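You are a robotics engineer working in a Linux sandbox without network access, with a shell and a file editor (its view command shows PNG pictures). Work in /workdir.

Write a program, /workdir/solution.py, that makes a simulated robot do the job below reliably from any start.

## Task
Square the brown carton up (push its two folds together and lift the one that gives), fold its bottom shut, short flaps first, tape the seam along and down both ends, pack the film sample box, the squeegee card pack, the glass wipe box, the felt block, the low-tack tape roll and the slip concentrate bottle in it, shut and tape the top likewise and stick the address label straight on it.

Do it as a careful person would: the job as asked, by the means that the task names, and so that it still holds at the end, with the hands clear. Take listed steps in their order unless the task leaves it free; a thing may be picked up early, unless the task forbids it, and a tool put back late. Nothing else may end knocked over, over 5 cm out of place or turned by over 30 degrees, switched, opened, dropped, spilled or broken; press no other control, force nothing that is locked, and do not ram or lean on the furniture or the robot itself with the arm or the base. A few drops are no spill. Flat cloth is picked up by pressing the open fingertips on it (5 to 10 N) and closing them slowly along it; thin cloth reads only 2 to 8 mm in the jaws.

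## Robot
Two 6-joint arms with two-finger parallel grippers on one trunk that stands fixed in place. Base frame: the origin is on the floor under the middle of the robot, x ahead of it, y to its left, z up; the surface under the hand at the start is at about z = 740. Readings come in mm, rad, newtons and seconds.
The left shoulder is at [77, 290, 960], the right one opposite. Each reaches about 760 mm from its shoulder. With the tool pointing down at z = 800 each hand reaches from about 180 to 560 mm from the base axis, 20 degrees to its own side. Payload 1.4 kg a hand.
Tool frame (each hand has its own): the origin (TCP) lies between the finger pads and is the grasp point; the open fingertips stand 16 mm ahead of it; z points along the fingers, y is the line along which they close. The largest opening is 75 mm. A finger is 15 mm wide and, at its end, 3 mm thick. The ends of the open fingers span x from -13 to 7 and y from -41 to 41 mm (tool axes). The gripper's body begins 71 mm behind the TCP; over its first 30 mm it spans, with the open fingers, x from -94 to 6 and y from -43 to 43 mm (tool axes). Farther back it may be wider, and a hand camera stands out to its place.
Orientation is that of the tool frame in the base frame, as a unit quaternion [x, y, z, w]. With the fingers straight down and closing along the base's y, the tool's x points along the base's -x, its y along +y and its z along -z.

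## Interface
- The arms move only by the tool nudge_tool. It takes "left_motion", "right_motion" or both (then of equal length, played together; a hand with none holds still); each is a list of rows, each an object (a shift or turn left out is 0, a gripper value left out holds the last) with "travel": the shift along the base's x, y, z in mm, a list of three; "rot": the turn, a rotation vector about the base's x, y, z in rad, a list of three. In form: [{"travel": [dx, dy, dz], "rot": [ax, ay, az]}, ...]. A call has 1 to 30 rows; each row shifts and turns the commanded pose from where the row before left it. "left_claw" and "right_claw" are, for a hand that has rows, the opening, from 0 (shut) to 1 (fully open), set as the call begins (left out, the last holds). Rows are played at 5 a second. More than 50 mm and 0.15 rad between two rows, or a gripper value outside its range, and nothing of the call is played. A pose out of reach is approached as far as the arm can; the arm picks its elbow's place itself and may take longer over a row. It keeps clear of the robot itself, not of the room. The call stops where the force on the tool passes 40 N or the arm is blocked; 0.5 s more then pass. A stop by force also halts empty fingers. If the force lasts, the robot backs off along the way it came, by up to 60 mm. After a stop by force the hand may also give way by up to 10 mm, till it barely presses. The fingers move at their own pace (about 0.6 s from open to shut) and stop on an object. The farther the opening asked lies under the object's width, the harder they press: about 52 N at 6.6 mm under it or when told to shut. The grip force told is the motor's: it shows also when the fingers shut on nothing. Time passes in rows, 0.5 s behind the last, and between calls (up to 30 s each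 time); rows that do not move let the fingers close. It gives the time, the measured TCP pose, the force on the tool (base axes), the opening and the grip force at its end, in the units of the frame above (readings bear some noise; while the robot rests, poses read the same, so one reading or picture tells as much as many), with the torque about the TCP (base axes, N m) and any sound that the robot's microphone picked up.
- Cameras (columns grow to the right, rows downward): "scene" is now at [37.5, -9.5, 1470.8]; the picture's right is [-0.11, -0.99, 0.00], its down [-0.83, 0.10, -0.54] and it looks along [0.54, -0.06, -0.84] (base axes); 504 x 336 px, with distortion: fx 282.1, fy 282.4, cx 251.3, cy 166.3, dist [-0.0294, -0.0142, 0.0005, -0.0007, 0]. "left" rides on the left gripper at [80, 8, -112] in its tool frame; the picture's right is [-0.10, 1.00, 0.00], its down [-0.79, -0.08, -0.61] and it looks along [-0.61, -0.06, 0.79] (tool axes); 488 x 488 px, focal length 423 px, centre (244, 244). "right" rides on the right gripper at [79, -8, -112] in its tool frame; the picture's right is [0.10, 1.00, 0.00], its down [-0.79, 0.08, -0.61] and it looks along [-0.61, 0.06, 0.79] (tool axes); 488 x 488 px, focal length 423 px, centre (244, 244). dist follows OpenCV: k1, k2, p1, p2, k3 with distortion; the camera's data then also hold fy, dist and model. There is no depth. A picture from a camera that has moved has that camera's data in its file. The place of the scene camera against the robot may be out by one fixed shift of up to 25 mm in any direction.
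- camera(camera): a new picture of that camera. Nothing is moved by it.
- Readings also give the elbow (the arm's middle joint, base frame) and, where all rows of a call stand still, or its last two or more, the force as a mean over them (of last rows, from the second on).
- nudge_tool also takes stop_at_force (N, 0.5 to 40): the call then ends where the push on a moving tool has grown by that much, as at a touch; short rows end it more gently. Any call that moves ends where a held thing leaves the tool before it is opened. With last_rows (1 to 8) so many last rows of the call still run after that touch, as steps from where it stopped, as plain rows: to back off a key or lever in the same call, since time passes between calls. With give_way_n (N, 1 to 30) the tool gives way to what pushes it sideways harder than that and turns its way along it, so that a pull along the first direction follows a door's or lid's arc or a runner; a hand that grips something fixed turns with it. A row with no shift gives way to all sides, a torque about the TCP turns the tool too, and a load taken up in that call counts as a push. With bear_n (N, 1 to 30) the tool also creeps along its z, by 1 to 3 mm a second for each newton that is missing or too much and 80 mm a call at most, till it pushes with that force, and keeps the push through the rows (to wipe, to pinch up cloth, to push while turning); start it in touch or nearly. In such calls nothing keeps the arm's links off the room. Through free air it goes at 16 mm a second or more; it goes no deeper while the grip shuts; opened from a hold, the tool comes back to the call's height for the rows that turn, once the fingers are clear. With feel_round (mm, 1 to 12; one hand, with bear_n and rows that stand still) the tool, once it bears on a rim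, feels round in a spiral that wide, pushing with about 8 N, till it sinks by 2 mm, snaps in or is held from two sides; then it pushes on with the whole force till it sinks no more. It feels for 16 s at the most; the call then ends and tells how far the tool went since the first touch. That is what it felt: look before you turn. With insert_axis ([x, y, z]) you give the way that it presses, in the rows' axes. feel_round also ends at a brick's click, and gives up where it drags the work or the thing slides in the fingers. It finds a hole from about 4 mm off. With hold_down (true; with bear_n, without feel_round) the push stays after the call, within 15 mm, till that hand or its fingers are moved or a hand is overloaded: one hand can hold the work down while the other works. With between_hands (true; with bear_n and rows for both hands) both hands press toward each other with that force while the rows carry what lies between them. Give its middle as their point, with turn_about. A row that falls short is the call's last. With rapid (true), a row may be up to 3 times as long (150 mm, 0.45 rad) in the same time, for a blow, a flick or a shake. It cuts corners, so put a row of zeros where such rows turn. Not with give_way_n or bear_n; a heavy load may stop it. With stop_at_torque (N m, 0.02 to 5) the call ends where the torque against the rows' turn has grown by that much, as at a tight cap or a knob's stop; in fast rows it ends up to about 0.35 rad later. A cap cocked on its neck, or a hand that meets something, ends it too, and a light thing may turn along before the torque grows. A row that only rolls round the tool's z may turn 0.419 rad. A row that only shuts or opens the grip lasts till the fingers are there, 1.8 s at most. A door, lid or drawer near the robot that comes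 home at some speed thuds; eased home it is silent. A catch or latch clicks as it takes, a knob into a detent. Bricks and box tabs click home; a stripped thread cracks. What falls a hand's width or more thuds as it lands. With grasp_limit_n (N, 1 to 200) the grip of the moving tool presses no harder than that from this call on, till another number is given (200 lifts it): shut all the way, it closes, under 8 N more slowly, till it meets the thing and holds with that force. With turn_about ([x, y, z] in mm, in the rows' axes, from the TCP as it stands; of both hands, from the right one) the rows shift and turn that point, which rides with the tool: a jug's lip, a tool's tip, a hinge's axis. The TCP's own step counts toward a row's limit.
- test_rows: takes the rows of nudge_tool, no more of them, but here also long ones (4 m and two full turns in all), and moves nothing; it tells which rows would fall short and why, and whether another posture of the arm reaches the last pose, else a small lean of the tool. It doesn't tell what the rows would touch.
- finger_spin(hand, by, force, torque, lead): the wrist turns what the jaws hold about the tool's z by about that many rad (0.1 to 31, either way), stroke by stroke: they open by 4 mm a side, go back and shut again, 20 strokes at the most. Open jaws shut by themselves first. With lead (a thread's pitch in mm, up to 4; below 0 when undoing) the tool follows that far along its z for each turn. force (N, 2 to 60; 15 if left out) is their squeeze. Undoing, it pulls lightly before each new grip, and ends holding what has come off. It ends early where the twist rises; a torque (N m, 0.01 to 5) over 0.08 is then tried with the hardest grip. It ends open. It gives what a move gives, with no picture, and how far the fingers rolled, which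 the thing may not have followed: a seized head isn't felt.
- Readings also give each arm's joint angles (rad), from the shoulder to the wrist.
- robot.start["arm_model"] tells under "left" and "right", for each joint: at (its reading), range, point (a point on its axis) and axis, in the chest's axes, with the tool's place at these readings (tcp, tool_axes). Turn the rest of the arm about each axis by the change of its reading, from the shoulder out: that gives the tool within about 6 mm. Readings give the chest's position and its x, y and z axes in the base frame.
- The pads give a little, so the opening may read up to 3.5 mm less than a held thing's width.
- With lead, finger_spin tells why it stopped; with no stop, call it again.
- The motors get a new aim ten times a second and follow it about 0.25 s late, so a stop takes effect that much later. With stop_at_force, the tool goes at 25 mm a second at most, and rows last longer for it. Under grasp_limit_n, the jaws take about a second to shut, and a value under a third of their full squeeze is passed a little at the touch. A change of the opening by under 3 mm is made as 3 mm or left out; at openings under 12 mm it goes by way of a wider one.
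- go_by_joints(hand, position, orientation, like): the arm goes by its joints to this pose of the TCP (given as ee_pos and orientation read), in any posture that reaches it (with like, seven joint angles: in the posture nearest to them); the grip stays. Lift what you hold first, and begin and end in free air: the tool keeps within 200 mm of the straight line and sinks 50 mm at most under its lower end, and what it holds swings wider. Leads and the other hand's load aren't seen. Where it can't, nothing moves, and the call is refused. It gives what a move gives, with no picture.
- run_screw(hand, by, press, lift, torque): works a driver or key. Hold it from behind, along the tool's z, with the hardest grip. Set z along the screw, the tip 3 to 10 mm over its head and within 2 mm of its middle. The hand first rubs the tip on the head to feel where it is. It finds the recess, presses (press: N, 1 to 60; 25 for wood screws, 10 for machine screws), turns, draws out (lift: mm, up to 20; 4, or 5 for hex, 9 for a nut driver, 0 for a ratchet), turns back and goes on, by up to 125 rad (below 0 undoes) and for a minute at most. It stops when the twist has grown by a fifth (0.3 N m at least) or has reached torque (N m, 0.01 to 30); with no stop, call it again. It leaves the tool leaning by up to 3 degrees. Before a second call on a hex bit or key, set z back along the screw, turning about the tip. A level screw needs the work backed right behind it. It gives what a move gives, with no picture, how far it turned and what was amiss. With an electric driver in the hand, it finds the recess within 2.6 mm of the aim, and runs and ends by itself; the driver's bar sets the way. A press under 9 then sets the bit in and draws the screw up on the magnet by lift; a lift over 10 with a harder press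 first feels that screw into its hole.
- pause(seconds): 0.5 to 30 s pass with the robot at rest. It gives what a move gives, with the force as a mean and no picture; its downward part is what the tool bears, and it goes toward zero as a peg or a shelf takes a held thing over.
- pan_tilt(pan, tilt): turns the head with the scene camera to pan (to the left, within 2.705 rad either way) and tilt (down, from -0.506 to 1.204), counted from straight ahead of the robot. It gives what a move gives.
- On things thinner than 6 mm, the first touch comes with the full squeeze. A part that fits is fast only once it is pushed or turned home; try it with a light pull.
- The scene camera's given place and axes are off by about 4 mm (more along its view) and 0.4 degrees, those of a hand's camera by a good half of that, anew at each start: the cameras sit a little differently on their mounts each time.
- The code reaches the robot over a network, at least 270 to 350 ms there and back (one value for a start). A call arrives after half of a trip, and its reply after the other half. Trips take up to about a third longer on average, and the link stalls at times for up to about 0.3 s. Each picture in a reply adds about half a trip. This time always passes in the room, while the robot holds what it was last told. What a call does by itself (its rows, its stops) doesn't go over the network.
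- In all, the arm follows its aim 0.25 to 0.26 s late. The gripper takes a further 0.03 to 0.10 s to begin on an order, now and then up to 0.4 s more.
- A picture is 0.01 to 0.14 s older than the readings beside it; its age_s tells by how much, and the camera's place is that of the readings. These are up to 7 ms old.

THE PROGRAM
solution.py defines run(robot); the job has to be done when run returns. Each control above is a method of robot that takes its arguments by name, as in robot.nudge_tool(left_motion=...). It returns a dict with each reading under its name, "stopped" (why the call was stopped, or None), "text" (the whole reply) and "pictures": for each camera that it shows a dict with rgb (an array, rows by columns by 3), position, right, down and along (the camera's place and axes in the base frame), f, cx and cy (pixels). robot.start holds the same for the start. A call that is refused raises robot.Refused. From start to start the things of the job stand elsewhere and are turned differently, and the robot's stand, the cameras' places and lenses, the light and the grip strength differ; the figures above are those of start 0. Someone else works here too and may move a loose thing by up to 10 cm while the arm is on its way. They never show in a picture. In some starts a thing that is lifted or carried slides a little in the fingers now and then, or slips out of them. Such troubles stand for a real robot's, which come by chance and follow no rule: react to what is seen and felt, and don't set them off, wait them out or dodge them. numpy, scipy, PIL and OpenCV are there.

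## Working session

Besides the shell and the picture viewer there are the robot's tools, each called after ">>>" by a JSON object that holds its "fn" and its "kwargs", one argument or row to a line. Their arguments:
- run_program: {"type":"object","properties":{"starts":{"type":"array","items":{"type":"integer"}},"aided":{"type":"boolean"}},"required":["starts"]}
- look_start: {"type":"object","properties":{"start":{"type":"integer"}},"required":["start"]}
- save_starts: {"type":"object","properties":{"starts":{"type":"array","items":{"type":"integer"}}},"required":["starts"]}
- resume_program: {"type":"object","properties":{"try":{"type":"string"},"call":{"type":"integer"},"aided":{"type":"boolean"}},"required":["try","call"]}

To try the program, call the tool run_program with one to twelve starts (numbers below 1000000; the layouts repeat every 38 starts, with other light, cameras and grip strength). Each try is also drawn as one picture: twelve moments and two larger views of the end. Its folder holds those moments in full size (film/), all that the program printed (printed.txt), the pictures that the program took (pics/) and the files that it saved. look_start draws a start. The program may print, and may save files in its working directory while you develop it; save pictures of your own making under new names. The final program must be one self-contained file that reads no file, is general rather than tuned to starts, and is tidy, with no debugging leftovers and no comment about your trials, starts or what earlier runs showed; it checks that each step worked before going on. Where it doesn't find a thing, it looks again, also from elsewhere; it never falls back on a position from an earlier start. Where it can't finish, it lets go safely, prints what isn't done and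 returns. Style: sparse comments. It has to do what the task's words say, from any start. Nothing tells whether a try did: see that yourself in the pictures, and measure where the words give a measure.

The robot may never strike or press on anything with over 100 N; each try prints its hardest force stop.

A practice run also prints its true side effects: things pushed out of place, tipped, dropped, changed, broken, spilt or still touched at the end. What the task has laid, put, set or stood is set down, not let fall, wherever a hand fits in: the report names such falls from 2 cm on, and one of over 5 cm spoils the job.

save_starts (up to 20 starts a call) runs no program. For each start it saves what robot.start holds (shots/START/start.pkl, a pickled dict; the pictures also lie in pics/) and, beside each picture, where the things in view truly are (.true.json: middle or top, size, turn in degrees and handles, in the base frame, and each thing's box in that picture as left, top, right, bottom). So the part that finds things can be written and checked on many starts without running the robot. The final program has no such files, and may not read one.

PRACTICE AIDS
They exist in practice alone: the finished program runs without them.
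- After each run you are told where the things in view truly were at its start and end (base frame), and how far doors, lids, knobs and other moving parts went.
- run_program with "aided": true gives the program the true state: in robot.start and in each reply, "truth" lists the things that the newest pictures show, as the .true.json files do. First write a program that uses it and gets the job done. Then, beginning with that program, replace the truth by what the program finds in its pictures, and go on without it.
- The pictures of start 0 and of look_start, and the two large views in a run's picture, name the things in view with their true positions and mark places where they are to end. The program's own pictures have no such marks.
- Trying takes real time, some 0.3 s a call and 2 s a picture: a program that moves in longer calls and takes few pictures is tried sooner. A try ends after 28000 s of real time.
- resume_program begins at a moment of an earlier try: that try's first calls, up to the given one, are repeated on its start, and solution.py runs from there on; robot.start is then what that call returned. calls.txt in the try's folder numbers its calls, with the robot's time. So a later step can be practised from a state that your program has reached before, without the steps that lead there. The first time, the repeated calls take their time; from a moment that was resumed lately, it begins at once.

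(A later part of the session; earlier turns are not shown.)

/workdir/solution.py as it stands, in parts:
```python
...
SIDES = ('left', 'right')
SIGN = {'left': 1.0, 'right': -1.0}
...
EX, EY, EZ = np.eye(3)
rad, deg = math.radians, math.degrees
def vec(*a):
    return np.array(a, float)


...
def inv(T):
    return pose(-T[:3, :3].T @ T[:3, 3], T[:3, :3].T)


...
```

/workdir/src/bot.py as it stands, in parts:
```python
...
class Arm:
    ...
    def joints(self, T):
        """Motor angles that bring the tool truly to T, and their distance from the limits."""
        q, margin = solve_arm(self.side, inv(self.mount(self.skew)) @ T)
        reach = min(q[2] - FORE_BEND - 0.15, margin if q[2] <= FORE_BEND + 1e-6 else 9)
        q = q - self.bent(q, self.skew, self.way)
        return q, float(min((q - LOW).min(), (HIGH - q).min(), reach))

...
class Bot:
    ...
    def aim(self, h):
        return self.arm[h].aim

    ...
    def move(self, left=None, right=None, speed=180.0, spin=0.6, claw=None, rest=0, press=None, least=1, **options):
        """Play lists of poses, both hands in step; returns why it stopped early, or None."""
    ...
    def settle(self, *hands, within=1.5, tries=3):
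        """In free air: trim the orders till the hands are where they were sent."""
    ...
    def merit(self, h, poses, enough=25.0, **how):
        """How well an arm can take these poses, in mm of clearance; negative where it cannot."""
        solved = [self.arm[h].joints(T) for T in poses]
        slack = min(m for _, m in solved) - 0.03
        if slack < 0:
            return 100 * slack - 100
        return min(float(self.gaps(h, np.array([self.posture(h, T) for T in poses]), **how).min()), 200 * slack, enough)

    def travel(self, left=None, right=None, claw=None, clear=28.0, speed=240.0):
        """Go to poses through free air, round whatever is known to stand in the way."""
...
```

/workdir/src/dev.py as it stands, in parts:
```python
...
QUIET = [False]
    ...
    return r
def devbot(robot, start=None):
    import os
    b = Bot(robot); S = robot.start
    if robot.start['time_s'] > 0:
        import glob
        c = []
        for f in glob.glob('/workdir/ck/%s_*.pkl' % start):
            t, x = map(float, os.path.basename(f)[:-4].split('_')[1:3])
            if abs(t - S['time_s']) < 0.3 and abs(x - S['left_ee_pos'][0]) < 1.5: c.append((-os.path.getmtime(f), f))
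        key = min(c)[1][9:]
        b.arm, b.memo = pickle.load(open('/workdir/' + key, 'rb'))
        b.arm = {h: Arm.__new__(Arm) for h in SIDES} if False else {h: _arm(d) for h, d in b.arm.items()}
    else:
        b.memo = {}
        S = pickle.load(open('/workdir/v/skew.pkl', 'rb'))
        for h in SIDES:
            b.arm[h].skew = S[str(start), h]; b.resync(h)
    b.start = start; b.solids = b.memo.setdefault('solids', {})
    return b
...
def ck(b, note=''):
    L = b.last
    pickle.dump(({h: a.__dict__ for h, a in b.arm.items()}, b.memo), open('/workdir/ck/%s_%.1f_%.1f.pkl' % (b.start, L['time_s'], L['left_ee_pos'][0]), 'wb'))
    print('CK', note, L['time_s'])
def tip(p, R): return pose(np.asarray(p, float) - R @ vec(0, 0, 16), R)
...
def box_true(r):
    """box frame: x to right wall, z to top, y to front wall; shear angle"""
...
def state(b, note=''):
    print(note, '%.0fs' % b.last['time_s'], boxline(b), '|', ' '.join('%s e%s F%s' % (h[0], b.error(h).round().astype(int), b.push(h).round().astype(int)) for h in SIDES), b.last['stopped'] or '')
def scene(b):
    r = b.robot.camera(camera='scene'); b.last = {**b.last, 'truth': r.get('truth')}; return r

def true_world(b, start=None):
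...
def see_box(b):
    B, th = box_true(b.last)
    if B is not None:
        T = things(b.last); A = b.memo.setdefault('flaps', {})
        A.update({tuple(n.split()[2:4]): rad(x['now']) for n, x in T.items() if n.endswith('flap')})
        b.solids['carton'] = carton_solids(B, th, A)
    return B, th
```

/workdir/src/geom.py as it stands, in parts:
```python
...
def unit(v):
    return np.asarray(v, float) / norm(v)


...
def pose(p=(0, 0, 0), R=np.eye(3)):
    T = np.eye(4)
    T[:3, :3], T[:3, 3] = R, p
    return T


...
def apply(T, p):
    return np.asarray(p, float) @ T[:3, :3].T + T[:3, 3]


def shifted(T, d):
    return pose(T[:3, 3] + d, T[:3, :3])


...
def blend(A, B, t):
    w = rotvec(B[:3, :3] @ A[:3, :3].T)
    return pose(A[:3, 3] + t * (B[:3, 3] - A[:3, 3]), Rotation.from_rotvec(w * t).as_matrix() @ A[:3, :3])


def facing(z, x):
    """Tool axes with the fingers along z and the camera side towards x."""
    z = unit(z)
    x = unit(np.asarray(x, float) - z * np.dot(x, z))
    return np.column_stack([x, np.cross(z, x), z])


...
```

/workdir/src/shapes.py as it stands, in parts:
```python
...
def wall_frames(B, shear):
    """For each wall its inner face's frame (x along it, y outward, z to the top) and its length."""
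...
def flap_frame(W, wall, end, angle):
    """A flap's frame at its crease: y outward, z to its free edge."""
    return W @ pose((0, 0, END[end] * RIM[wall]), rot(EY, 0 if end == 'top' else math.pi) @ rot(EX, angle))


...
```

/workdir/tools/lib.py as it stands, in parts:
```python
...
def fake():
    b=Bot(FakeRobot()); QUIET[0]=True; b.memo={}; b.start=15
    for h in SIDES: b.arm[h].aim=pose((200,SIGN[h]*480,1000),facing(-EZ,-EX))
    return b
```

```bash
cd /workdir && cat exp/e3.py exp/e4.py exp/t2.py exp/b1.py; cat tools/mk.sh tools/last.sh; cat tools/lib.py
```

```text
def run(robot):
    b=devbot(robot,15)
    def lean(a): return facing([0.15,math.sin(rad(a)),-math.cos(rad(a))],-EX)
    QUIET[0]=True
    X,Y=445,35
    b.swing(left=tip((X,Y+125,830),lean(0)),right=tip((X,Y-275,830),lean(0)),claw={'left':0,'right':0})
    for aL,aR,f in ((-25,8,26),(-12,0,26),(-35,15,26),(0,15,26)):
        r=snap(b,show='xx'); i=true_carton(r); yaw=rad(i['yaw']+90); F=pose(vec(*i['top'][:2],0),rot(EZ,yaw))@pose((45,0,0))
        print('TRY',aL,aR,f,i)
        RL=lean(aL); RR=lean(aR); u=F[:3,1]
        b.move(left=F@tip((0,125,790),RL),right=F@tip((0,-275,790),RR))
        b.move(left=F@tip((0,125,760),RL),right=F@tip((0,-275,760),RR)); b.settle(*SIDES)
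        b.move(left=F@tip((0,125,740),RL),right=F@tip((0,-275,740),RR),speed=40)
        b.move(left=F@tip((0,112,740),RL),right=F@tip((0,-263,740),RR),speed=40)
        b.move(press={'left':-f*u-2*EZ,'right':f*u+0.5*EZ},least=12)
        snap(b,show='wall')
        for z in (2,4,6,9,12,16,22,30):
            s=b.move(right=F@tip((0,-263+z*z/300,740+z),RR),speed=10)
            print(z,b.error('right'),b.push('right'),b.error('left'),live(b))
            if s or b.error('right')[1]>15: break
        if things(b.last).get('brown carton left wall',{}).get('now',0)>8: ck(b); return
        b.move(press={'left':(0,0,0),'right':(0,0,0)},least=5)
        b.move(left=F@tip((0,135,790),RL),right=F@tip((0,-285,790),RR)); b.settle(*SIDES)
def run(robot):
    b=devbot(robot,15); QUIET[0]=True
    def lean(a): return facing([0.15,math.sin(rad(a)),-math.cos(rad(a))],-EX)
    X,Y=445,35; F=pose((X,Y,0))
    r=snap(b,show='wall')
    for th,f,l in ((25,12,3),(35,8,-2),(50,6,-8),(65,6,-14),(80,6,-20),(90,6,-22),(100,6,-24)):
        c=vec(0,-110-150*math.cos(rad(th)),3.5+150*math.sin(rad(th))); d=unit(vec(0,110,0)-c)
        R=lean(l); p=c+vec(0,-7,740)+R[:,2]*12
        b.move(right=F@tip(p,R),press={'right':f*d,'left':(0,-f*d[1],-2)},speed=40)
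        print(th,b.error('right'),b.push('right'),b.error('left'),b.push('left'),live(b))
    snap(b,'right',show='wall'); snap(b,show='carton')
    ck(b,'over')
    b.move(press={'right':(0,0,0),'left':(0,0,0)},least=4);  print(live(b))
    for k in range(4):
        b.move(right=shifted(b.aim('right'),(0,-15,8)),speed=30); print(b.error('right'),b.push('right'),live(b))
    for k in range(3):
        b.last=robot.pause(seconds=3); print(live(b))
    snap(b,show='carton')
    ck(b,'free')
def run(robot):
    b=devbot(robot,15); QUIET[0]=True
    r=scene(b); B,th=box_true(r); state(b,'start')
    D=facing(-EZ,-EX)
    b.move(left=shifted(b.aim('left'),(0,40,10)),right=shifted(b.aim('right'),(-20,-60,30)))
    b.move(left=shifted(b.aim('left'),(0,0,200)),right=shifted(b.aim('right'),(-60,-200,30)))
    be=rad(32); z=vec(math.sin(be),0,math.cos(be))
    N=pose((150*math.cos(th)/2-15,-76.4,-100),facing(z,-EX))
    b.swing(left=B@N@pose((0,0,-60)),claw={'left':40}); b.settle('left'); state(b,'near')
    b.move(left=B@N,speed=50); b.move(claw={'left':0},rest=4); scene(b); state(b,'pinch')
    b.arm['left'].load=(1.0,apply(inv(N),(0,0,0)))
    goal=pose((385,-30,866),np.column_stack([-EY,-EX,-EZ]))
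    up=shifted(B,(0,0,50)); path=[shifted(blend(up,shifted(goal,(0,0,25)),t),(0,0,25*math.sin(math.pi*t))) for t in np.linspace(0,1,9)]
    b.move(left=up@N,speed=60); state(b,'up')
    b.move(left=[p@N for p in path[:5]],speed=100,spin=0.4); state(b,'half')
    b.move(left=[p@N for p in path[5:]],speed=100,spin=0.4); scene(b); state(b,'turned')
    b.move(left=goal@N,speed=30); b.arm['left'].load=(0,np.zeros(3)); state(b,'down')
    b.move(claw={'left':30},rest=3); state(b,'open')
    b.move(left=goal@N@pose((0,0,-70)),speed=60); ck(b,'stood'); r=scene(b); state(b,'free')
    B,th=box_true(r); u=unit(-B[:3,0]*[1,1,0]); c=B[:3,3]+47*EZ
    def P(d,hh,l=25): return {h:tip(c+SIGN[h]*u*(110-d)+hh*EZ,facing(-SIGN[h]*u*math.sin(rad(l))-EZ*math.cos(rad(l)),SIGN[h]*u)) for h in SIDES}
    b.swing(**P(-50,130),claw={h:0 for h in SIDES}); b.move(**P(-35,55)); b.settle(*SIDES); ck(b,'ready')
    for d,hh in ((-10,55),(10,50),(25,42),(38,25),(45,0)):
        b.move(**P(d,hh),speed=40); state(b,(d,hh))
    scene(b)
    b.move(**P(38,60),speed=60); state(b,'back')
    for d,hh in ((45,0),(42,-25),(34,-50)):
        b.move(**P(d,hh),speed=40); state(b,(d,hh))
    scene(b)
    b.move(**P(45,0),speed=60); b.move(**P(38,70),speed=60); state(b,'back')
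    b.move(**P(45,0),speed=60); b.move(**P(34,-50),speed=60); b.last=robot.pause(seconds=15); state(b,'held')
    b.move(**P(45,0),speed=60); b.move(**P(38,70),speed=60); state(b,'back')
    b.last=robot.pause(seconds=10); state(b,'later'); ck(b,'short'); scene(b)
def run(robot):
    b=devbot(robot,15); QUIET[0]=True
    D=facing(-EZ,-EX)
    def best(h,t,d,dist):
        C=[look(h,t,d,dist,(math.cos(a),math.sin(a),z)) for a in np.arange(0,6.2,0.5) for z in (-2,0,2)]
        T=max(C,key=lambda T:b.arm[h].joints(T)[1]); print(T[:3,3],b.arm[h].joints(T)[1]); return T
    b.swing(right=pose((420,-250,900),facing([0.6,0,-0.8],-EX)),left=best('left',(250,-280,1050),(-0.1,-1,-0.1),520),rest=2); save_view(b,'left','v0'); save_view(b,'scene','s0')
    b.swing(left=best('left',(20,0,1000),(-0.8,-0.6,-0.15),400),rest=2); save_view(b,'left','v1')
    b.swing(left=best('left',(400,-250,960),(0,-1,-0.15),330),rest=2); save_view(b,'left','v2')
    b.swing(right=pose((420,-250,900),facing([0.6,0,-0.8],-EY)),rest=2); save_view(b,'left','v3'); save_view(b,'scene','s1')
    b.move(claw={'right':0},rest=3); save_view(b,'left','v4')
    b.swing(left=pose((200,480,1000),D),right=pose((330,-200,1000),facing(EX,-EZ)@rot(EZ,0)) if 0 else pose((480,-150,1000),facing(EX,-EZ)))
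    for z in (0,-100,-180,100,200):
        for hd in (0,45,90):
            T=pose((480,-150,1000+z),facing(rot(EZ,rad(hd))@EX,-EZ))
            rows=[];P=b.reading('right'); 
            rows=[{'travel':(T[:3,3]-P[:3,3]).tolist(),'rot':rotvec(T@inv(P)).tolist()}]+[{'travel':[-10,4,0],'rot':[0,0,0]}]*29
            r=robot.test_rows(right_motion=rows); print(z,hd,r['text'][:330].replace('\n',' '))
#!/bin/bash
# mk.sh exp.py : dev build
cd /workdir; cat $(cat src/ORDER) src/dev.py "$@" > solution.py; python3 -m py_compile solution.py
#!/bin/bash
# last.sh scale cols [glob] : montage of the newest run's pictures -> v/a.png
cd /workdir; R=$(ls -d runs/* | tail -1); python3 tools/mont.py v/a.png $1 $2 $(ls $R/pics/${3:-*}.png | grep -v '/000_'); echo $R
exec(''.join(open('/workdir/'+f).read() for f in open('/workdir/src/ORDER').read().split())+open('/workdir/src/dev.py').read())
from PIL import Image, ImageDraw
def tile(ims,cols,out):
    h=max(i.shape[0] for i in ims); w=max(i.shape[1] for i in ims)
    W=np.zeros((h*((len(ims)+cols-1)//cols),w*cols,3),np.uint8)
    for k,i in enumerate(ims):
        if i.ndim==2: i=np.dstack([i]*3)
        W[(k//cols)*h:(k//cols)*h+i.shape[0],(k%cols)*w:(k%cols)*w+i.shape[1]]=np.clip(i,0,255)
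    Image.fromarray(W).save(out)
def draw(v,segs,s=1,col=(0,255,0),im=None,camera=None):
    if im is None: im=cv2.resize(v.rgb.astype(np.uint8),None,fx=s,fy=s,interpolation=cv2.INTER_CUBIC)
    for a,b in segs:
        p=(v.project(np.linspace(a,b,8),camera)+0.5)*s-0.5
        cv2.polylines(im,[np.round(np.clip(p,-5000,5000)*16).astype(np.int32)],False,col,1,cv2.LINE_AA,4)
    return im
def loadpic(path):
    d=json.load(open(path[:-4]+'.json')); d['rgb']=np.array(Image.open(path).convert('RGB')); return d
def loadview(f):
    p,P,at,T=pickle.load(open(f,'rb')); v=View(p); v.pose=P; v.at=at; v.T=T; return v
def ortho(v,F,xr,yr,s=3):
    """picture rectified on the plane z=0 of F; x up, y left"""
    X,Y=np.meshgrid(np.arange(xr[1],xr[0],-1/s),np.arange(yr[1],yr[0],-1/s),indexing='ij')
    p=v.project(apply(F,np.stack([X,Y,0*X],-1))); im=sample(v.rgb,p); im[~v.inside(p,0)]=0
    im=np.ascontiguousarray((255*(np.clip(im,0,255)/255)**0.6).astype(np.uint8))
    for x in range(int(math.ceil(xr[0]/20))*20,int(xr[1]),20):
        r=min(int((xr[1]-x)*s),im.shape[0]-1); im[r,::4]=(0,255,0); cv2.putText(im,str(x),(2,r),0,0.35,(0,255,255))
    for y in range(int(math.ceil(yr[0]/20))*20,int(yr[1]),20):
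        c=min(int((yr[1]-y)*s),im.shape[1]-1); im[::4,c]=(0,255,0); cv2.putText(im,str(y),(c,10),0,0.35,(0,255,255))
    return im
def tri(obs):
    A=np.zeros((3,3));B=np.zeros(3)
    for v,p in obs:
        d=unit(v.rays(np.array(p,float))); M=np.eye(3)-np.outer(d,d); A+=M; B+=M@v.pose[:3,3]
    x=np.linalg.solve(A,B); return x,[round(norm(v.project(x)-p),1) for v,p in obs]
class FakeRobot:
    start=pickle.load(open('/workdir/shots/15/start.pkl','rb'))
    def nudge_tool(s,**k): return {**s.start,'stopped':None,'text':''}
def fake():
    b=Bot(FakeRobot()); QUIET[0]=True; b.memo={}; b.start=15
    for h in SIDES: b.arm[h].aim=pose((200,SIGN[h]*480,1000),facing(-EZ,-EX))
    return b
```

```bash
cd /workdir && ls runs | tail -30; ls v | head -80; cat shots/15/pics/000_scene.true.json | python3 -c "
import json,sys
d=json.load(sys.stdin)
for k,v in d.items():
    if k!='things': print(k,v)
for t in d['things']: print({k:v for k,v in t.items() if k!='box'})
"
```

```text
003_start4
004_start5
005_start0
006_start15
006_start2
006_start20
007_start15
008_start15
009_start15
010_start15
011_start15
012_start15
013_start15
014_start15
015_start15
016_start15
017_start15
018_start15
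019_start15
020_start15
a.png
b.png
calres.pkl
skew.pkl
time_s 0.0
{'name': 'brown carton', 'centre': [445.0, 35.0, 742.0], 'size': [220.0, 101.0, 4.0], 'yaw': -90.0, 'tilt': 0, 'foot_top_z': [740.0, 743.0]}
{'name': 'film sample box', 'centre': [599.0, 401.0, 758.0], 'size': [140.0, 36.0, 36.0], 'yaw': -113.0, 'tilt': 0, 'foot_top_z': [740.0, 776.0]}
{'name': 'brown carton inside', 'top': [400.0, 35.0, 818.0], 'size': [208.0, 138.0], 'yaw': -90.0}
{'name': 'squeegee card pack', 'centre': [481.0, 327.0, 749.0], 'size': [88.0, 54.0, 18.0], 'yaw': 11.0, 'tilt': 0, 'foot_top_z': [740.0, 758.0]}
{'name': 'glass wipe box', 'centre': [629.0, 127.0, 754.0], 'size': [70.0, 48.0, 28.0], 'yaw': 49.0, 'tilt': 0, 'foot_top_z': [740.0, 768.0]}
{'name': 'felt block', 'centre': [365.0, 252.0, 752.0], 'size': [70.0, 36.0, 24.0], 'yaw': 155.0, 'tilt': 0, 'foot_top_z': [740.0, 764.0]}
{'name': 'low-tack tape roll', 'centre': [314.0, 398.0, 749.0], 'size': [52.0, 52.0, 19.0], 'yaw': 112.0, 'tilt': 0, 'foot_top_z': [740.0, 759.0]}
{'name': 'slip concentrate bottle', 'centre': [697.0, 279.0, 775.0], 'size': [34.0, 34.0, 71.0], 'yaw': -142.0, 'tilt': 0, 'foot_top_z': [740.0, 811.0]}
{'name': 'brown carton left bottom flap', 'centre': [360.0, 70.0, 748.0], 'handles': [[330.0, 46.0, 749.0]], 'moves': 'turns', 'axis': [0.0, -1.0, 0.03], 'pivot': [398.0, 70.0, 748.0], 'now': 0.0, 'shut_open': [90.0, 0.0]}
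{'name': 'brown carton back bottom flap', 'centre': [356.0, -115.0, 751.0], 'handles': [[326.0, -151.0, 751.0]], 'moves': 'turns', 'axis': [0.0, -1.0, 0.0], 'pivot': [394.0, -115.0, 751.0], 'now': 0.0, 'shut_open': [90.0, 0.0]}
{'name': 'brown carton front bottom flap', 'centre': [356.0, 35.0, 742.0], 'handles': [[326.0, 71.0, 742.0]], 'moves': 'turns', 'axis': [0.0, 1.0, 0.0], 'pivot': [394.0, 35.0, 742.0], 'now': 0.0, 'shut_open': [90.0, 0.0]}
{'name': 'brown carton left wall', 'centre': [445.0, 70.0, 748.0], 'moves': 'turns', 'axis': [-1.0, 0.0, 0.0], 'pivot': [445.0, -5.0, 749.0], 'now': 2.0, 'shut_open': [90.0, 0.0]}
{'name': 'brown carton back wall', 'centre': [445.0, -115.0, 751.0], 'moves': 'turns', 'axis': [-1.0, 0.0, 0.0], 'pivot': [445.0, -225.0, 749.0], 'now': 178.0, 'shut_open': [90.0, 0.0]}
{'name': 'brown carton left top flap', 'centre': [530.0, 70.0, 748.0], 'handles': [[560.0, 70.0, 748.0]], 'moves': 'turns', 'axis': [0.0, 1.0, -0.03], 'pivot': [492.0, 70.0, 748.0], 'now': 0.0, 'shut_open': [90.0, 0.0]}
{'name': 'brown carton front top flap', 'centre': [534.0, 35.0, 742.0], 'handles': [[564.0, 35.0, 742.0]], 'moves': 'turns', 'axis': [0.0, -1.0, 0.0], 'pivot': [496.0, 35.0, 742.0], 'now': 0.0, 'shut_open': [90.0, 0.0]}
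{'name': 'brown carton back top flap', 'centre': [534.0, -115.0, 751.0], 'handles': [[564.0, -115.0, 751.0]], 'moves': 'turns', 'axis': [0.0, 1.0, 0.0], 'pivot': [496.0, -115.0, 751.0], 'now': 0.0, 'shut_open': [90.0, 0.0]}
```

View /workdir/start0/pics/000_scene.png

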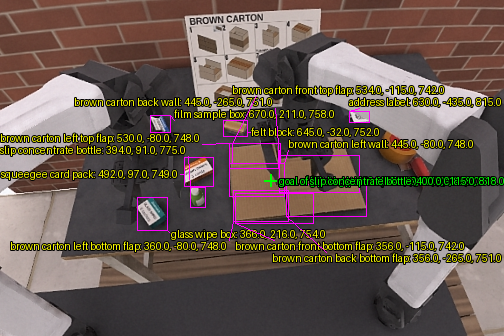

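```bash
cd /workdir && ls ck | tail -20; tail -5 runs/011_start15/calls.txt | cut -c1-200; cat exp/g2.py exp/g4.py
cat > /tmp/s1.py <<'E'
exec(open('/workdir/tools/lib.py').read())
b=fake()
# two-hand short flap pinch
for X in (380,450,520):
  best=[]
  for pitch in range(100,140,5):
    for u in (-50,-25,0,25,50):
      for cs in (1,-1):
        B0=pose((X,-30,818),np.column_stack([-EY,-EZ,EX])); m=[]
        for h,w in (('left','left'),('right','right')):
            W,_=wall_frames(B0,rad(90))[w]; F=flap_frame(W,w,'bottom',0)
            p=apply(F,(0,1.75,58))+u*EZ
            z=vec(math.sin(rad(pitch)),0,math.cos(rad(pitch)))
            T=pose(p,facing(z,cs*np.cross(z,EY))); N=inv(B0)@T
            e=[b.arm[h].joints(pose((x,-30,866),np.column_stack([-EY,-EX,-EZ]))@N)[1] for x in (340,380,420)]
            m.append([b.arm[h].joints(T)[1]]+e)
        m=np.min(m,0); best.append((min(m[0],m[2]),pitch,u,cs,m.round(2).tolist()))
  for x in sorted(best)[::-1][:3]: print(X,x)
E
python3 /tmp/s1.py
```

```text
15_152.5_389.1.pkl
15_25.5_424.3.pkl
15_26.2_444.6.pkl
15_39.5_450.7.pkl
15_51.9_195.3.pkl
15_59.1_450.4.pkl
15_6.5_441.1.pkl
15_70.9_507.7.pkl
15_83.1_507.8.pkl
15_88.4_465.4.pkl
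15_94.3_421.4.pkl
15_94.8_380.8.pkl
15_97.8_373.2.pkl
34 47.7 s nudge_tool
35 51.5 s pause
36 55.3 s pause
37 59.1 s pause
38 59.4 s camera
def run(robot):
    b=devbot(robot,15)
    D=facing(-EZ,-EX)
    b.swing(right=pose((390,-420,870),D),left=pose((200,480,1000),D),claw={'right':55,'left':0})
    b.move(right=pose((400,-420,850),D),rest=20)
    r=snap(b,'right',show='gun'); G=gun_true(r)
    N=pose((-68,-19,-6),facing(-EZ,-EX))
    b.move(right=shifted(G@N,(0,0,55))); b.settle('right')
    r=snap(b,'right',show='gun'); G=gun_true(r)
    b.move(right=shifted(G@N,(0,0,55))); b.settle('right')
    b.move(right=G@N,speed=80); b.settle('right',within=2,tries=1)
    b.move(claw={'right':0},rest=5); print(b.last['text'])
    snap(b,'right',show='gun')
    b.move(right=shifted(G@N,(0,0,40)),speed=50,rest=5); print(b.last['text'])
    snap(b,'right',show='gun')
    b.arm['right'].load=(3.5,apply(inv(N),(20,0,0)))
    G2=turned(G,EZ,rad(50),apply(G,(38,9,0))); G2=shifted(G2,(-50,-30,0))
    b.move(right=shifted(G2@N,(0,0,30)),speed=100,rest=2)
    snap(b,'right',show='gun')
    b.move(right=G2@N,speed=40); b.arm['right'].load=(0,np.zeros(3)); b.move(right=G2@N,rest=2); print(live(b,'gun'))
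    b.move(claw={'right':55},rest=3); print(live(b,'gun'))
    b.move(right=shifted(G2@N,(0,0,70)))
    r=snap(b,'right',show='gun'); G2=gun_true(r)
    Fl=pose((-50,-19,-6),facing(-EZ,EX))
    b.swing(right=shifted(G2@Fl,(0,0,70))); b.settle('right')
    snap(b,'right',show='gun')
    b.move(right=G2@Fl,speed=80); b.settle('right',within=2,tries=1)
    b.move(claw={'right':0},rest=5)
    b.arm['right'].load=(3.5,apply(inv(Fl),(20,0,0)))
    b.move(right=shifted(G2@Fl,(0,0,60)),speed=60,rest=3); print(b.last['text'])
    snap(b,'right',show='gun'); snap(b,show='gun')
    b.memo['Fl']=Fl
    ck(b,'gun')
def run(robot):
    b=devbot(robot,15); Fl=b.memo['Fl']; A=b.arm['right']; QUIET[0]=True
    B=pose((440,-120,752),rot(EZ,rad(100)))
    def P(s,z,l): return gunpose(B,s,z+12,rad(l))@Fl
    def rep(n):
        c=apply(inv(B)@b.at('right'),A.contact); g=[x for k,x in things(b.last).items() if 'gun' in k or k=='brown carton' or 'ape' in k and 'roll' not in k]
        print(n,'roller',c,'F',b.push('right'),'w',b.width('right'),[(x['centre'],x['yaw'],x['tilt']) for x in g],extra(b))
    b.move(press={'left':(0,0,0)},least=2); b.move(left=shifted(b.aim('left'),(0,0,100)),claw={'left':75})
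    T=look('left',(440,-130,760),(-0.35,-0.8,-0.35),300,(0,0,-1)); print(T[:3,3],b.arm['left'].joints(T))
    T=look('left',(440,-130,790),(0.1,-0.8,-0.45),330,(0,0,-1)); print(T[:3,3],b.arm['left'].joints(T))
    for up in ((0,0,-1),(1,0,0),(-1,0,0)):
        T=look('left',(440,-150,760),(-0.2,-0.8,-0.45),330,up); print(T[:3,3],b.arm['left'].joints(T))
        if b.arm['left'].joints(T)[1]>0.05: break
    b.swing(left=T); snap(b,'left',show='xx')
    for l,f in ((10,14),(40,10),(65,10),(-20,10)):
        b.move(right=P(-60,15,l),speed=80); b.move(right=P(-60,0,l),speed=20)
        b.move(press={'right':(0,0,-f)},least=4,rest=5); rep(('press',l,f))
        b.move(right=P(-20,0,l),speed=20); rep('rolled')
        b.move(press={'right':(0,0,0)},least=3); b.move(right=P(-20,25,l),speed=30); rep('lifted')
        snap(b,'left',show='xx')
    snap(b)
380 (np.float64(-0.1774583291183076), 105, -50, -1, [-0.18, -0.02, -0.12, -0.29])
380 (np.float64(-0.2035804270082946), 100, 0, -1, [-0.18, -0.05, -0.2, -0.42])
380 (np.float64(-0.21145309826406744), 105, -25, -1, [-0.01, -0.08, -0.21, -0.49])
450 (np.float64(-0.21145309826406744), 105, -25, -1, [-0.14, -0.08, -0.21, -0.49])
450 (np.float64(-0.21868374557044734), 110, -50, -1, [-0.02, -0.1, -0.22, -0.52])
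450 (np.float64(-0.2705292032973128), 105, -50, -1, [-0.27, -0.02, -0.12, -0.29])
520 (np.float64(-0.1190949659077245), 105, -50, -1, [-0.1, -0.02, -0.12, -0.29])
520 (np.float64(-0.2035804270082946), 100, 0, -1, [-0.11, -0.05, -0.2, -0.42])
520 (np.float64(-0.21145309826406744), 105, -25, -1, [0.0, -0.08, -0.21, -0.49])
```

```bash
cd /workdir && cat > exp/t3.py <<'E'
def run(robot):
    b=devbot(robot,15); QUIET[0]=True
    r=scene(b); true_world(b); B,th=box_true(r); state(b,'start')
    D=facing(-EZ,-EX)
    b.move(left=shifted(b.aim('left'),(0,40,10)),right=shifted(b.aim('right'),(-20,-60,30)))
    b.move(left=shifted(b.aim('left'),(0,0,100)))
    b.travel(right=pose((200,-480,1000),D))
    W,_=wall_frames(B,th)['back']; C=[]
    goal=pose((400,-30,866),np.column_stack([-EY,-EX,-EZ]))
    for tilt in (10,15,20,25):
      for be in (30,45,60,-30,-45,-60):
        for x in (-40,-20,0,20,40):
          for cs in (1,-1):
            def pin(t): return flap_frame(W,'back','bottom',-rad(t))@pose((x,1.75,52),facing((math.sin(rad(be)),0,-math.cos(rad(be))),cs*EX))
            m=min(b.merit('left',[pin(tilt),goal@inv(B)@pin(0)],skip=['carton']),b.merit('left',[pin(tilt)@pose((0,0,-60))],opening=60))
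            C.append((m-tilt*0.3-abs(x)*0.1,tilt,be,x,cs,pin(tilt),pin(0)))
    C.sort(key=lambda c:-c[0]); print([c[:5] for c in C[:4]])
    _,tilt,be,x,cs,P,P0=C[0]; N=inv(B)@P0
    b.travel(left=P@pose((0,0,-60)),claw={'left':70}); b.settle('left'); scene(b); state(b,'near')
    b.move(left=P,speed=50); b.move(claw={'left':0},rest=4); scene(b); state(b,'pinch')
    b.arm['left'].load=(1.0,apply(inv(N),(0,0,0)))
    S=shifted(P@inv(N),(0,0,50))
    path=[shifted(blend(S,shifted(goal,(0,0,25)),t),(0,0,25*math.sin(math.pi*t))) for t in np.linspace(0,1,9)]
    b.move(left=S@N,speed=60); state(b,'up')
    b.move(left=[p@N for p in path[:5]],speed=100,spin=0.4); scene(b); state(b,'half')
    b.move(left=[p@N for p in path[5:]],speed=100,spin=0.4); scene(b); state(b,'turned')
    b.move(left=goal@N,speed=30); b.arm['left'].load=(0,np.zeros(3)); state(b,'down')
    b.move(claw={'left':30},rest=3); state(b,'open')
    b.move(left=goal@N@pose((0,0,-70)),speed=60); r=scene(b); state(b,'free'); see_box(b); ck(b,'stood')
E
tools/mk.sh exp/t3.py
```

```text
(no output)
```

>>> {"fn": "resume_program", "kwargs": {
  "try": "runs/011_start15",
  "call": 37,
  "aided": true
}}

```text
start 15: the program ran to its end; ended at 97 s after 21 calls; force stops 0; side effects: none; picture: runs/021_start15/film.png
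truly, at the start (base frame, mm): brown carton middle [445.0, 35.0, 742.0], turned -90.0 degrees; film sample box middle [599.0, 401.0, 758.0], turned -113.0 degrees; brown carton inside top [400.0, 35.0, 818.0], turned -90.0 degrees; squeegee card pack middle [481.0, 327.0, 749.0], turned 11.0 degrees; glass wipe box middle [629.0, 127.0, 754.0], turned 49.0 degrees; felt block middle [365.0, 252.0, 752.0], turned 155.0 degrees; low-tack tape roll middle [314.0, 398.0, 749.0], turned 112.0 degrees; slip concentrate bottle middle [697.0, 279.0, 775.0], turned -142.0 degrees; brown carton left bottom flap middle [360.0, 70.0, 748.0], turned to 0.0 degrees (shut 90.0, open 0.0); brown carton back bottom flap middle [356.0, -115.0, 751.0], turned to 0.0 degrees (shut 90.0, open 0.0); brown carton front bottom flap middle [356.0, 35.0, 742.0], turned to 0.0 degrees (shut 90.0, open 0.0); brown carton left wall middle [445.0, 70.0, 748.0], turned to 2.0 degrees (shut 90.0, open 0.0); brown carton back wall middle [445.0, -115.0, 751.0], turned to 178.0 degrees (shut 90.0, open 0.0); brown carton left top flap middle [530.0, 70.0, 748.0], turned to 0.0 degrees (shut 90.0, open 0.0); brown carton front top flap middle [534.0, 35.0, 742.0], turned to 0.0 degrees (shut 90.0, open 0.0); brown carton back top flap middle [534.0, -115.0, 751.0], turned to 0.0 degrees (shut 90.0, open 0.0)
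truly, at the end (base frame, mm): brown carton middle [316.0, -12.0, 866.0], turned -91.0 degrees; brown carton inside top [393.0, -13.0, 911.0], turned -91.0 degrees; squeegee card pack middle [481.0, 327.0, 749.0], turned 11.0 degrees; glass wipe box middle [629.0, 127.0, 754.0], turned 49.0 degrees; felt block middle [365.0, 252.0, 752.0], turned 155.0 degrees; slip concentrate bottle middle [697.0, 279.0, 775.0], turned -142.0 degrees; address label middle [630.0, -285.0, 815.0], turned -90.0 degrees; brown carton back bottom flap middle [469.0, -34.0, 955.0], turned to -0.5 degrees (shut 90.0, open 0.0); brown carton left bottom flap middle [394.0, 89.0, 951.0], turned to -0.0 degrees (shut 90.0, open 0.0); brown carton back wall middle [469.0, -34.0, 866.0], turned to 97.9 degrees (shut 90.0, open 0.0); brown carton front bottom flap middle [317.0, -12.0, 955.0], turned to 0.7 degrees (shut 90.0, open 0.0); brown carton right bottom flap middle [391.0, -135.0, 951.0], turned to -0.0 degrees (shut 90.0, open 0.0); brown carton left wall middle [394.0, 89.0, 866.0], turned to 82.1 degrees (shut 90.0, open 0.0); brown carton right wall middle [391.0, -135.0, 866.0], turned to 82.1 degrees (shut 90.0, open 0.0); brown carton back top flap middle [469.0, -34.0, 778.0], turned to -0.9 degrees (shut 90.0, open 0.0); brown carton left top flap middle [394.0, 88.0, 782.0], turned to 1.3 degrees (shut 90.0, open 0.0)
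truly, parts that move: brown carton left bottom flap turns from 90 (shut) to 0 (open) degrees: 0 at the start, 0 to 0 on the way, -0 at the end; brown carton back bottom flap turns from 90 (shut) to 0 (open) degrees: 0 at the start, -9.6 to 0.2 on the way, -0.5 at the end; brown carton front bottom flap turns from 90 (shut) to 0 (open) degrees: 0 at the start, 0 to 0.8 on the way, 0.7 at the end; brown carton left wall turns from 90 (shut) to 0 (open) degrees: 2 at the start, 2 to 84 on the way, 82.1 at the end; brown carton back wall turns from 90 (shut) to 0 (open) degrees: 178 at the start, 96 to 178 on the way, 97.9 at the end; brown carton left top flap turns from 90 (shut) to 0 (open) degrees: 0 at the start, 0 to 1.3 on the way, 1.3 at the end; brown carton front top flap turns from 90 (shut) to 0 (open) degrees: 0 at the start, 0 to 1.4 on the way, 1.2 at the end; brown carton back top flap turns from 90 (shut) to 0 (open) degrees: 0 at the start, -1.1 to 0 on the way, -0.9 at the end
start 59s box [448 -29 818] yaw-92 z1.00 -0.03 0.00 sh84 Bb0 Lb0 Rb0 Bt-1 Lt1 Rt0 | l e[9 1 1] F[0 0 1] r e[ 8  6 -1] F[0 0 0] 
  !! margin right -0.03 [0.58, 0.91, 0.74, 1.56, 2.03, 0.58]
[(9.509156103261883, 15, 30, -40, -1), (7.900510588736751, 25, 30, -40, -1), (7.852520995162127, 20, 30, -40, -1), (6.352742602198308, 15, 45, 0, -1)]
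near 76s box [448 -29 818] yaw-92 z1.00 -0.03 0.00 sh84 Bb0 Fb0 Lb0 Rb0 Bt-1 | l e[-1  0 -1] F[ 3 -1  0] r e[ 2 -2  4] F[ 0  0 -1] 
pinch 80s box [448 -29 822] yaw-92 z1.00 -0.03 -0.07 sh84 Bb-9 Fb0 Lb0 Rb0 Bt-1 Lt1 | l e[-2 -7  8] F[ 2 -1  0] r e[ 2 -2  4] F[ 0  0 -1] 
up 83s box [432 -25 866] yaw-92 z0.97 -0.03 -0.24 sh83 Bb0 Fb0 Lb0 Rb0 Bt-1 | l e[-2 -3  9] F[ 2 -1  0] r e[ 2 -2  4] F[ 0  0 -1] 
half 86s box [410 -24 905] yaw-91 z0.62 -0.01 -0.79 sh83 Bb0 Fb0 Lb0 Rb0 Bt-1 Ft1 Lt1 | l e[-7 -2 10] F[0 0 0] r e[ 1 -2  4] F[ 0  0 -1] 
  !! margin left -0.16 [0.54, 1.02, 0.23, 1.59, 1.13, -0.91]
turned 90s box [415 -38 890] yaw-91 z0.11 -0.02 -0.99 sh83 Bb-1 Fb0 Lb0 Rb0 Bt-1 Ft1 Lt1 | l e[  8 -12  15] F[ 2 -2 -1] r e[ 1 -2  4] F[ 0  0 -1] 
  !! margin left -0.16 [0.54, 1.02, 0.23, 1.59, 1.13, -0.91]
down 92s box [392 -23 870] yaw-91 z0.02 0.02 -1.00 sh82 Bb0 Fb0 Lb0 Rb0 Bt-1 Ft1 Lt1 | l e[-7 -3 13] F[ 0  0 -1] r e[ 1 -2  4] F[ 0  0 -1] 
open 94s box [393 -23 866] yaw-91 z0.00 0.00 -1.00 sh82 Bb0 Fb0 Lb0 Rb0 Bt0 Ft1 Lt1 | l e[-8 -3 11] F[0 0 0] r e[ 1 -2  4] F[ 0  0 -1] 
  !! margin left -0.22 [0.48, 0.95, 0.23, 1.69, 1.12, -0.98]
free 96s box [393 -23 866] yaw-91 z0.00 0.00 -1.00 sh82 Bb0 Fb0 Lb0 Rb0 Bt0 Lt1 | l e[ 22 -19  21] F[ 2 -2 -1] r e[ 1 -2  4] F[ 0  0 -1] 
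CK stood 95.9
```

```bash
cd /workdir && tail -3 runs/021_start15/calls.txt; cat > exp/t4.py <<'E'
def run(robot):
    b=devbot(robot,15); QUIET[0]=True
    r=scene(b); B,th=see_box(b); state(b,'start')
    u=unit(-B[:3,0]*[1,1,0]); c=B[:3,3]+47*EZ
    def P(d,hh,l=25): return {h:tip(c+SIGN[h]*u*(110-d)+hh*EZ,facing(-SIGN[h]*u*math.sin(rad(l))-EZ*math.cos(rad(l)),SIGN[h]*u)) for h in SIDES}
    for l in (25,35,45): print(l,[[round(b.merit(h,[P(d,hh,l)[h]],skip=['carton'],opening=0)) for d,hh in ((-35,55),(25,42),(45,0),(34,-50))] for h in SIDES])
    b.travel(**P(-35,55),claw={h:0 for h in SIDES}); b.settle(*SIDES); ck(b,'ready')
    for d,hh in ((-10,55),(10,50),(25,42),(38,25),(45,0)):
        b.move(**P(d,hh),speed=40); state(b,(d,hh))
    scene(b)
    b.move(**P(38,60),speed=60); scene(b); state(b,'back')
    for d,hh in ((45,0),(42,-25),(34,-50)):
        b.move(**P(d,hh),speed=40); scene(b); state(b,(d,hh))
    b.move(**P(45,0),speed=60); b.move(**P(38,70),speed=60); scene(b); state(b,'back')
    b.move(**P(45,0),speed=60); b.move(**P(34,-50),speed=60); b.last=robot.pause(seconds=15); scene(b); state(b,'held')
    b.move(**P(45,0),speed=60); b.move(**P(38,70),speed=60); scene(b); state(b,'back')
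    b.last=robot.pause(seconds=10); scene(b); state(b,'later'); see_box(b); ck(b,'short')
E
tools/mk.sh exp/t4.py
```

```text
56 93.9 s nudge_tool
57 95.9 s nudge_tool
58 96.3 s camera
```

>>> {"fn": "resume_program", "kwargs": {
  "try": "runs/021_start15",
  "call": 58,
  "aided": true
}}

```text
start 15: the program crashed; ended at 97 s after 0 calls; force stops 0; side effects: none; picture: runs/022_start15/film.png
truly, at the start (base frame, mm): brown carton middle [445.0, 35.0, 742.0], turned -90.0 degrees; film sample box middle [599.0, 401.0, 758.0], turned -113.0 degrees; brown carton inside top [400.0, 35.0, 818.0], turned -90.0 degrees; squeegee card pack middle [481.0, 327.0, 749.0], turned 11.0 degrees; glass wipe box middle [629.0, 127.0, 754.0], turned 49.0 degrees; felt block middle [365.0, 252.0, 752.0], turned 155.0 degrees; low-tack tape roll middle [314.0, 398.0, 749.0], turned 112.0 degrees; slip concentrate bottle middle [697.0, 279.0, 775.0], turned -142.0 degrees; brown carton left bottom flap middle [360.0, 70.0, 748.0], turned to 0.0 degrees (shut 90.0, open 0.0); brown carton back bottom flap middle [356.0, -115.0, 751.0], turned to 0.0 degrees (shut 90.0, open 0.0); brown carton front bottom flap middle [356.0, 35.0, 742.0], turned to 0.0 degrees (shut 90.0, open 0.0); brown carton left wall middle [445.0, 70.0, 748.0], turned to 2.0 degrees (shut 90.0, open 0.0); brown carton back wall middle [445.0, -115.0, 751.0], turned to 178.0 degrees (shut 90.0, open 0.0); brown carton left top flap middle [530.0, 70.0, 748.0], turned to 0.0 degrees (shut 90.0, open 0.0); brown carton front top flap middle [534.0, 35.0, 742.0], turned to 0.0 degrees (shut 90.0, open 0.0); brown carton back top flap middle [534.0, -115.0, 751.0], turned to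 0.0 degrees (shut 90.0, open 0.0)
truly, at the end (base frame, mm): brown carton middle [316.0, -12.0, 866.0], turned -91.0 degrees; brown carton inside top [393.0, -13.0, 911.0], turned -91.0 degrees; squeegee card pack middle [481.0, 327.0, 749.0], turned 11.0 degrees; glass wipe box middle [629.0, 127.0, 754.0], turned 49.0 degrees; felt block middle [365.0, 252.0, 752.0], turned 155.0 degrees; slip concentrate bottle middle [697.0, 279.0, 775.0], turned -142.0 degrees; address label middle [630.0, -285.0, 815.0], turned -90.0 degrees; brown carton back bottom flap middle [469.0, -34.0, 955.0], turned to -0.5 degrees (shut 90.0, open 0.0); brown carton left bottom flap middle [394.0, 89.0, 951.0], turned to -0.0 degrees (shut 90.0, open 0.0); brown carton back wall middle [469.0, -34.0, 866.0], turned to 97.9 degrees (shut 90.0, open 0.0); brown carton front bottom flap middle [317.0, -12.0, 955.0], turned to 0.7 degrees (shut 90.0, open 0.0); brown carton right bottom flap middle [391.0, -135.0, 951.0], turned to -0.0 degrees (shut 90.0, open 0.0); brown carton left wall middle [394.0, 89.0, 866.0], turned to 82.1 degrees (shut 90.0, open 0.0); brown carton right wall middle [391.0, -135.0, 866.0], turned to 82.1 degrees (shut 90.0, open 0.0); brown carton back top flap middle [469.0, -34.0, 778.0], turned to -0.9 degrees (shut 90.0, open 0.0); brown carton left top flap middle [394.0, 88.0, 782.0], turned to 1.3 degrees (shut 90.0, open 0.0)
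truly, parts that move: brown carton left bottom flap turns from 90 (shut) to 0 (open) degrees: 0 at the start, 0 to 0 on the way, -0 at the end; brown carton back bottom flap turns from 90 (shut) to 0 (open) degrees: 0 at the start, -9.6 to 0.2 on the way, -0.5 at the end; brown carton front bottom flap turns from 90 (shut) to 0 (open) degrees: 0 at the start, 0 to 0.8 on the way, 0.7 at the end; brown carton left wall turns from 90 (shut) to 0 (open) degrees: 2 at the start, 2 to 84 on the way, 82.1 at the end; brown carton back wall turns from 90 (shut) to 0 (open) degrees: 178 at the start, 96 to 178 on the way, 97.9 at the end; brown carton left top flap turns from 90 (shut) to 0 (open) degrees: 0 at the start, 0 to 1.3 on the way, 1.3 at the end; brown carton front top flap turns from 90 (shut) to 0 (open) degrees: 0 at the start, 0 to 0 on the way, 0 at the end; brown carton back top flap turns from 90 (shut) to 0 (open) degrees: 0 at the start, -1.1 to 0 on the way, -0.9 at the end
Traceback (most recent call last):
  File "solution.py", line 740, in run
    b=devbot(robot,15); QUIET[0]=True
  File "solution.py", line 646, in devbot
    key = min(c)[1][9:]
          ~~~^^^
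ValueError: min() iterable argument is empty
```

```bash
cd /workdir && python3 - <<'E'
import re
s=open('src/dev.py').read()
s=s.replace("if abs(t - S['time_s']) < 0.3 and abs(x - S['left_ee_pos'][0]) < 1.5:","if -0.3 < S['time_s'] - t < 1.6 and abs(x - S['left_ee_pos'][0]) < 1.5:")
s=s.replace("    print('CK', note, L['time_s'])","    print('CK', note, L['time_s'], 'call +%d' % NCALL[0])")
s=s.replace("def devbot(robot, start=None):\n    import os\n","""NCALL = [0]
class Counted:
    def __init__(s, r): s.r = r; s.start = r.start; s.Refused = r.Refused
    def __getattr__(s, n):
        f = getattr(s.r, n)
        def g(**k):
            NCALL[0] += 1
            return f(**k)
        return g
def devbot(robot, start=None):
    import os
    robot = Counted(robot)
""")
open('src/dev.py','w').write(s)
E
sed -i 's/=robot.pause/=b.robot.pause/g' exp/t4.py; tools/mk.sh exp/t4.py
```

```text
(no output)
```

>>> {"fn": "resume_program", "kwargs": {
  "try": "runs/021_start15",
  "call": 58,
  "aided": true
}}

```text
start 15: the program ran to its end; ended at 161 s after 31 calls; force stops 0; side effects: none; picture: runs/023_start15/film.png
truly, at the start (base frame, mm): brown carton middle [445.0, 35.0, 742.0], turned -90.0 degrees; film sample box middle [599.0, 401.0, 758.0], turned -113.0 degrees; brown carton inside top [400.0, 35.0, 818.0], turned -90.0 degrees; squeegee card pack middle [481.0, 327.0, 749.0], turned 11.0 degrees; glass wipe box middle [629.0, 127.0, 754.0], turned 49.0 degrees; felt block middle [365.0, 252.0, 752.0], turned 155.0 degrees; low-tack tape roll middle [314.0, 398.0, 749.0], turned 112.0 degrees; slip concentrate bottle middle [697.0, 279.0, 775.0], turned -142.0 degrees; brown carton left bottom flap middle [360.0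, 70.0, 748.0], turned to 0.0 degrees (shut 90.0, open 0.0); brown carton back bottom flap middle [356.0, -115.0, 751.0], turned to 0.0 degrees (shut 90.0, open 0.0); brown carton front bottom flap middle [356.0, 35.0, 742.0], turned to 0.0 degrees (shut 90.0, open 0.0); brown carton left wall middle [445.0, 70.0, 748.0], turned to 2.0 degrees (shut 90.0, open 0.0); brown carton back wall middle [445.0, -115.0, 751.0], turned to 178.0 degrees (shut 90.0, open 0.0); brown carton left top flap middle [530.0, 70.0, 748.0], turned to 0.0 degrees (shut 90.0, open 0.0); brown carton front top flap middle [534.0, 35.0, 742.0], turned to 0.0 degrees (shut 90.0, open 0.0); brown carton back top flap middle [534.0, -115.0, 751.0], turned to 0.0 degrees (shut 90.0, open 0.0)
truly, at the end (base frame, mm): brown carton middle [308.0, 35.0, 866.0], turned -58.0 degrees; film sample box middle [599.0, 401.0, 758.0], turned -113.0 degrees; brown carton inside top [373.0, 76.0, 911.0], turned -58.0 degrees; squeegee card pack middle [481.0, 327.0, 749.0], turned 11.0 degrees; glass wipe box middle [629.0, 127.0, 754.0], turned 49.0 degrees; felt block middle [365.0, 252.0, 752.0], turned 155.0 degrees; low-tack tape roll middle [314.0, 398.0, 749.0], turned 112.0 degrees; slip concentrate bottle middle [697.0, 279.0, 775.0], turned -142.0 degrees; address label middle [630.0, -285.0, 815.0], turned -90.0 degrees; brown carton back bottom flap middle [463.0, 48.0, 955.0], turned to -3.4 degrees (shut 90.0, open 0.0); brown carton right bottom flap middle [442.0, -47.0, 951.0], turned to 10.5 degrees (shut 90.0, open 0.0); brown carton front bottom flap middle [303.0, 32.0, 955.0], turned to -8.4 degrees (shut 90.0, open 0.0); brown carton left bottom flap middle [326.0, 127.0, 950.0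], turned to 12.8 degrees (shut 90.0, open 0.0); brown carton right wall middle [443.0, -54.0, 866.0], turned to 61.4 degrees (shut 90.0, open 0.0); brown carton back wall middle [461.0, 47.0, 866.0], turned to 118.6 degrees (shut 90.0, open 0.0); brown carton left wall middle [326.0, 136.0, 866.0], turned to 61.4 degrees (shut 90.0, open 0.0)
truly, parts that move: brown carton left bottom flap turns from 90 (shut) to 0 (open) degrees: 0 at the start, 0 to 27.8 on the way, 12.8 at the end; brown carton back bottom flap turns from 90 (shut) to 0 (open) degrees: 0 at the start, -15.7 to 0 on the way, -3.4 at the end; brown carton front bottom flap turns from 90 (shut) to 0 (open) degrees: 0 at the start, -20.5 to 0.7 on the way, -8.4 at the end; brown carton left wall turns from 90 (shut) to 0 (open) degrees: 2 at the start, 2 to 82.1 on the way, 61.4 at the end; brown carton back wall turns from 90 (shut) to 0 (open) degrees: 178 at the start, 97.9 to 178 on the way, 118.6 at the end; brown carton left top flap turns from 90 (shut) to 0 (open) degrees: 0 at the start, 0 to 1.3 on the way, 0.8 at the end; brown carton front top flap turns from 90 (shut) to 0 (open) degrees: 0 at the start, -1 to 0 on the way, -0.3 at the end; brown carton back top flap turns from 90 (shut) to 0 (open) degrees: 0 at the start, -0.9 to 13.7 on the way, 1.5 at the end
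start 96s box [393 -23 866] yaw-91 z0.00 0.00 -1.00 sh82 Bb0 Fb0 Lb0 Rb0 Bt0 Lt1 | l e[ 22 -19  21] F[ 2 -2  0] r e[ 1 -2  4] F[ 0  0 -1] 
25 [[25, 25, 25, 25], [25, 25, 25, 25]]
35 [[25, 25, 25, 25], [25, 25, 25, 25]]
45 [[25, 25, 25, 25], [25, 25, 25, 25]]
  !! margin left -0.22 [0.48, 0.95, 0.23, 1.69, 1.12, -0.98]
CK ready 103.4 call +5
(-10, 55) 105s box [393 -23 866] yaw-91 z-0.00 -0.00 -1.00 sh82 Bb0 Fb0 Lb1 Rb1 Lt1 Rt0 | l e[1 1 1] F[ 0  0 -1] r e[-4 -5 -5] F[ 0  0 -1] 
(10, 50) 106s box [394 -23 866] yaw-91 z-0.00 -0.00 -1.00 sh82 Bb0 Fb0 Lb11 Rb11 Lt1 Rt0 | l e[0 7 5] F[0 2 2] r e[ -2 -12   0] F[ 0 -2  2] 
(25, 42) 108s box [394 -23 866] yaw-90 z-0.00 -0.00 -1.00 sh82 Bb0 Fb0 Lb17 Rb19 Lt1 Rt0 | l e[ 4 16  3] F[0 3 2] r e[ -5 -19  -4] F[ 0 -3  1] 
(38, 25) 109s box [387 -22 866] yaw-86 z-0.00 -0.00 -1.00 sh77 Bb-2 Fb-2 Lb21 Rb23 Lt1 Rt0 | l e[ 7 26  7] F[0 6 4] r e[ -8 -32   0] F[-1 -5  4] 
(45, 0) 111s box [388 -22 866] yaw-86 z-0.00 -0.00 -1.00 sh76 Bb-4 Fb-4 Lb25 Rb25 Lt1 Rt0 | l e[12 37 12] F[1 8 6] r e[ -9 -42  11] F[-2 -8 10] 
back 114s box [388 -21 866] yaw-83 z0.00 0.00 -1.00 sh73 Bb-4 Fb-4 Lb22 Rb21 Lt1 Rt0 | l e[ 6 13  2] F[1 2 1] r e[ -5 -18  -4] F[ 0 -2  1] 
(45, 0) 116s box [377 -14 866] yaw-69 z0.00 0.00 -1.00 sh48 Bb-13 Fb-14 Lb22 Rb21 Lt1 Rt0 | l e[10 20 15] F[0 5 6] r e[ -1 -23  11] F[-1 -5  8] 
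(42, -25) 118s box [384  -8 866] yaw-68 z-0.00 -0.00 -1.00 sh43 Bb-15 Fb-19 Lb27 Rb22 Lt1 Rt0 | l e[15 12 27] F[-1  5 11] r e[  5 -14  20] F[-2 -4 11] 
(34, -50) 120s box [397  -3 865] yaw-68 z-0.00 -0.00 -1.00 sh43 Bb-11 Fb-20 Lb27 Rb16 Lt1 Rt-7 | l e[27 10 48] F[-3  8 19] r e[17 -2 41] F[-4 -5 19] 
back 125s box [380   1 866] yaw-59 z-0.00 -0.00 -1.00 sh62 Bb-3 Fb-8 Lb12 Rb9 Rt-1 | l e[3 1 2] F[1 0 0] r e[-3 -5  0] F[0 0 1] 
held 145s box [390  38 866] yaw-59 z-0.00 -0.00 -1.00 sh58 Bb-13 Fb-8 Lb12 Rb17 Bt9 Lt0 Rt-2 | l e[30 -4 40] F[ 0  4 12] r e[ 0 10 14] F[-1  1  7] 
back 149s box [384  41 866] yaw-58 z0.00 -0.00 -1.00 sh61 Bb-3 Fb-8 Lb12 Rb10 | l e[2 1 1] F[ 0  0 -1] r e[-3 -3 -5] F[ 0  0 -1] 
later 161s box [384  41 866] yaw-58 z0.00 -0.00 -1.00 sh61 Bb-3 Fb-8 Lb12 Rb10 | l e[3 1 2] F[0 0 0] r e[-3 -3 -4] F[ 0  0 -1] 
CK short 160.6 call +31
```

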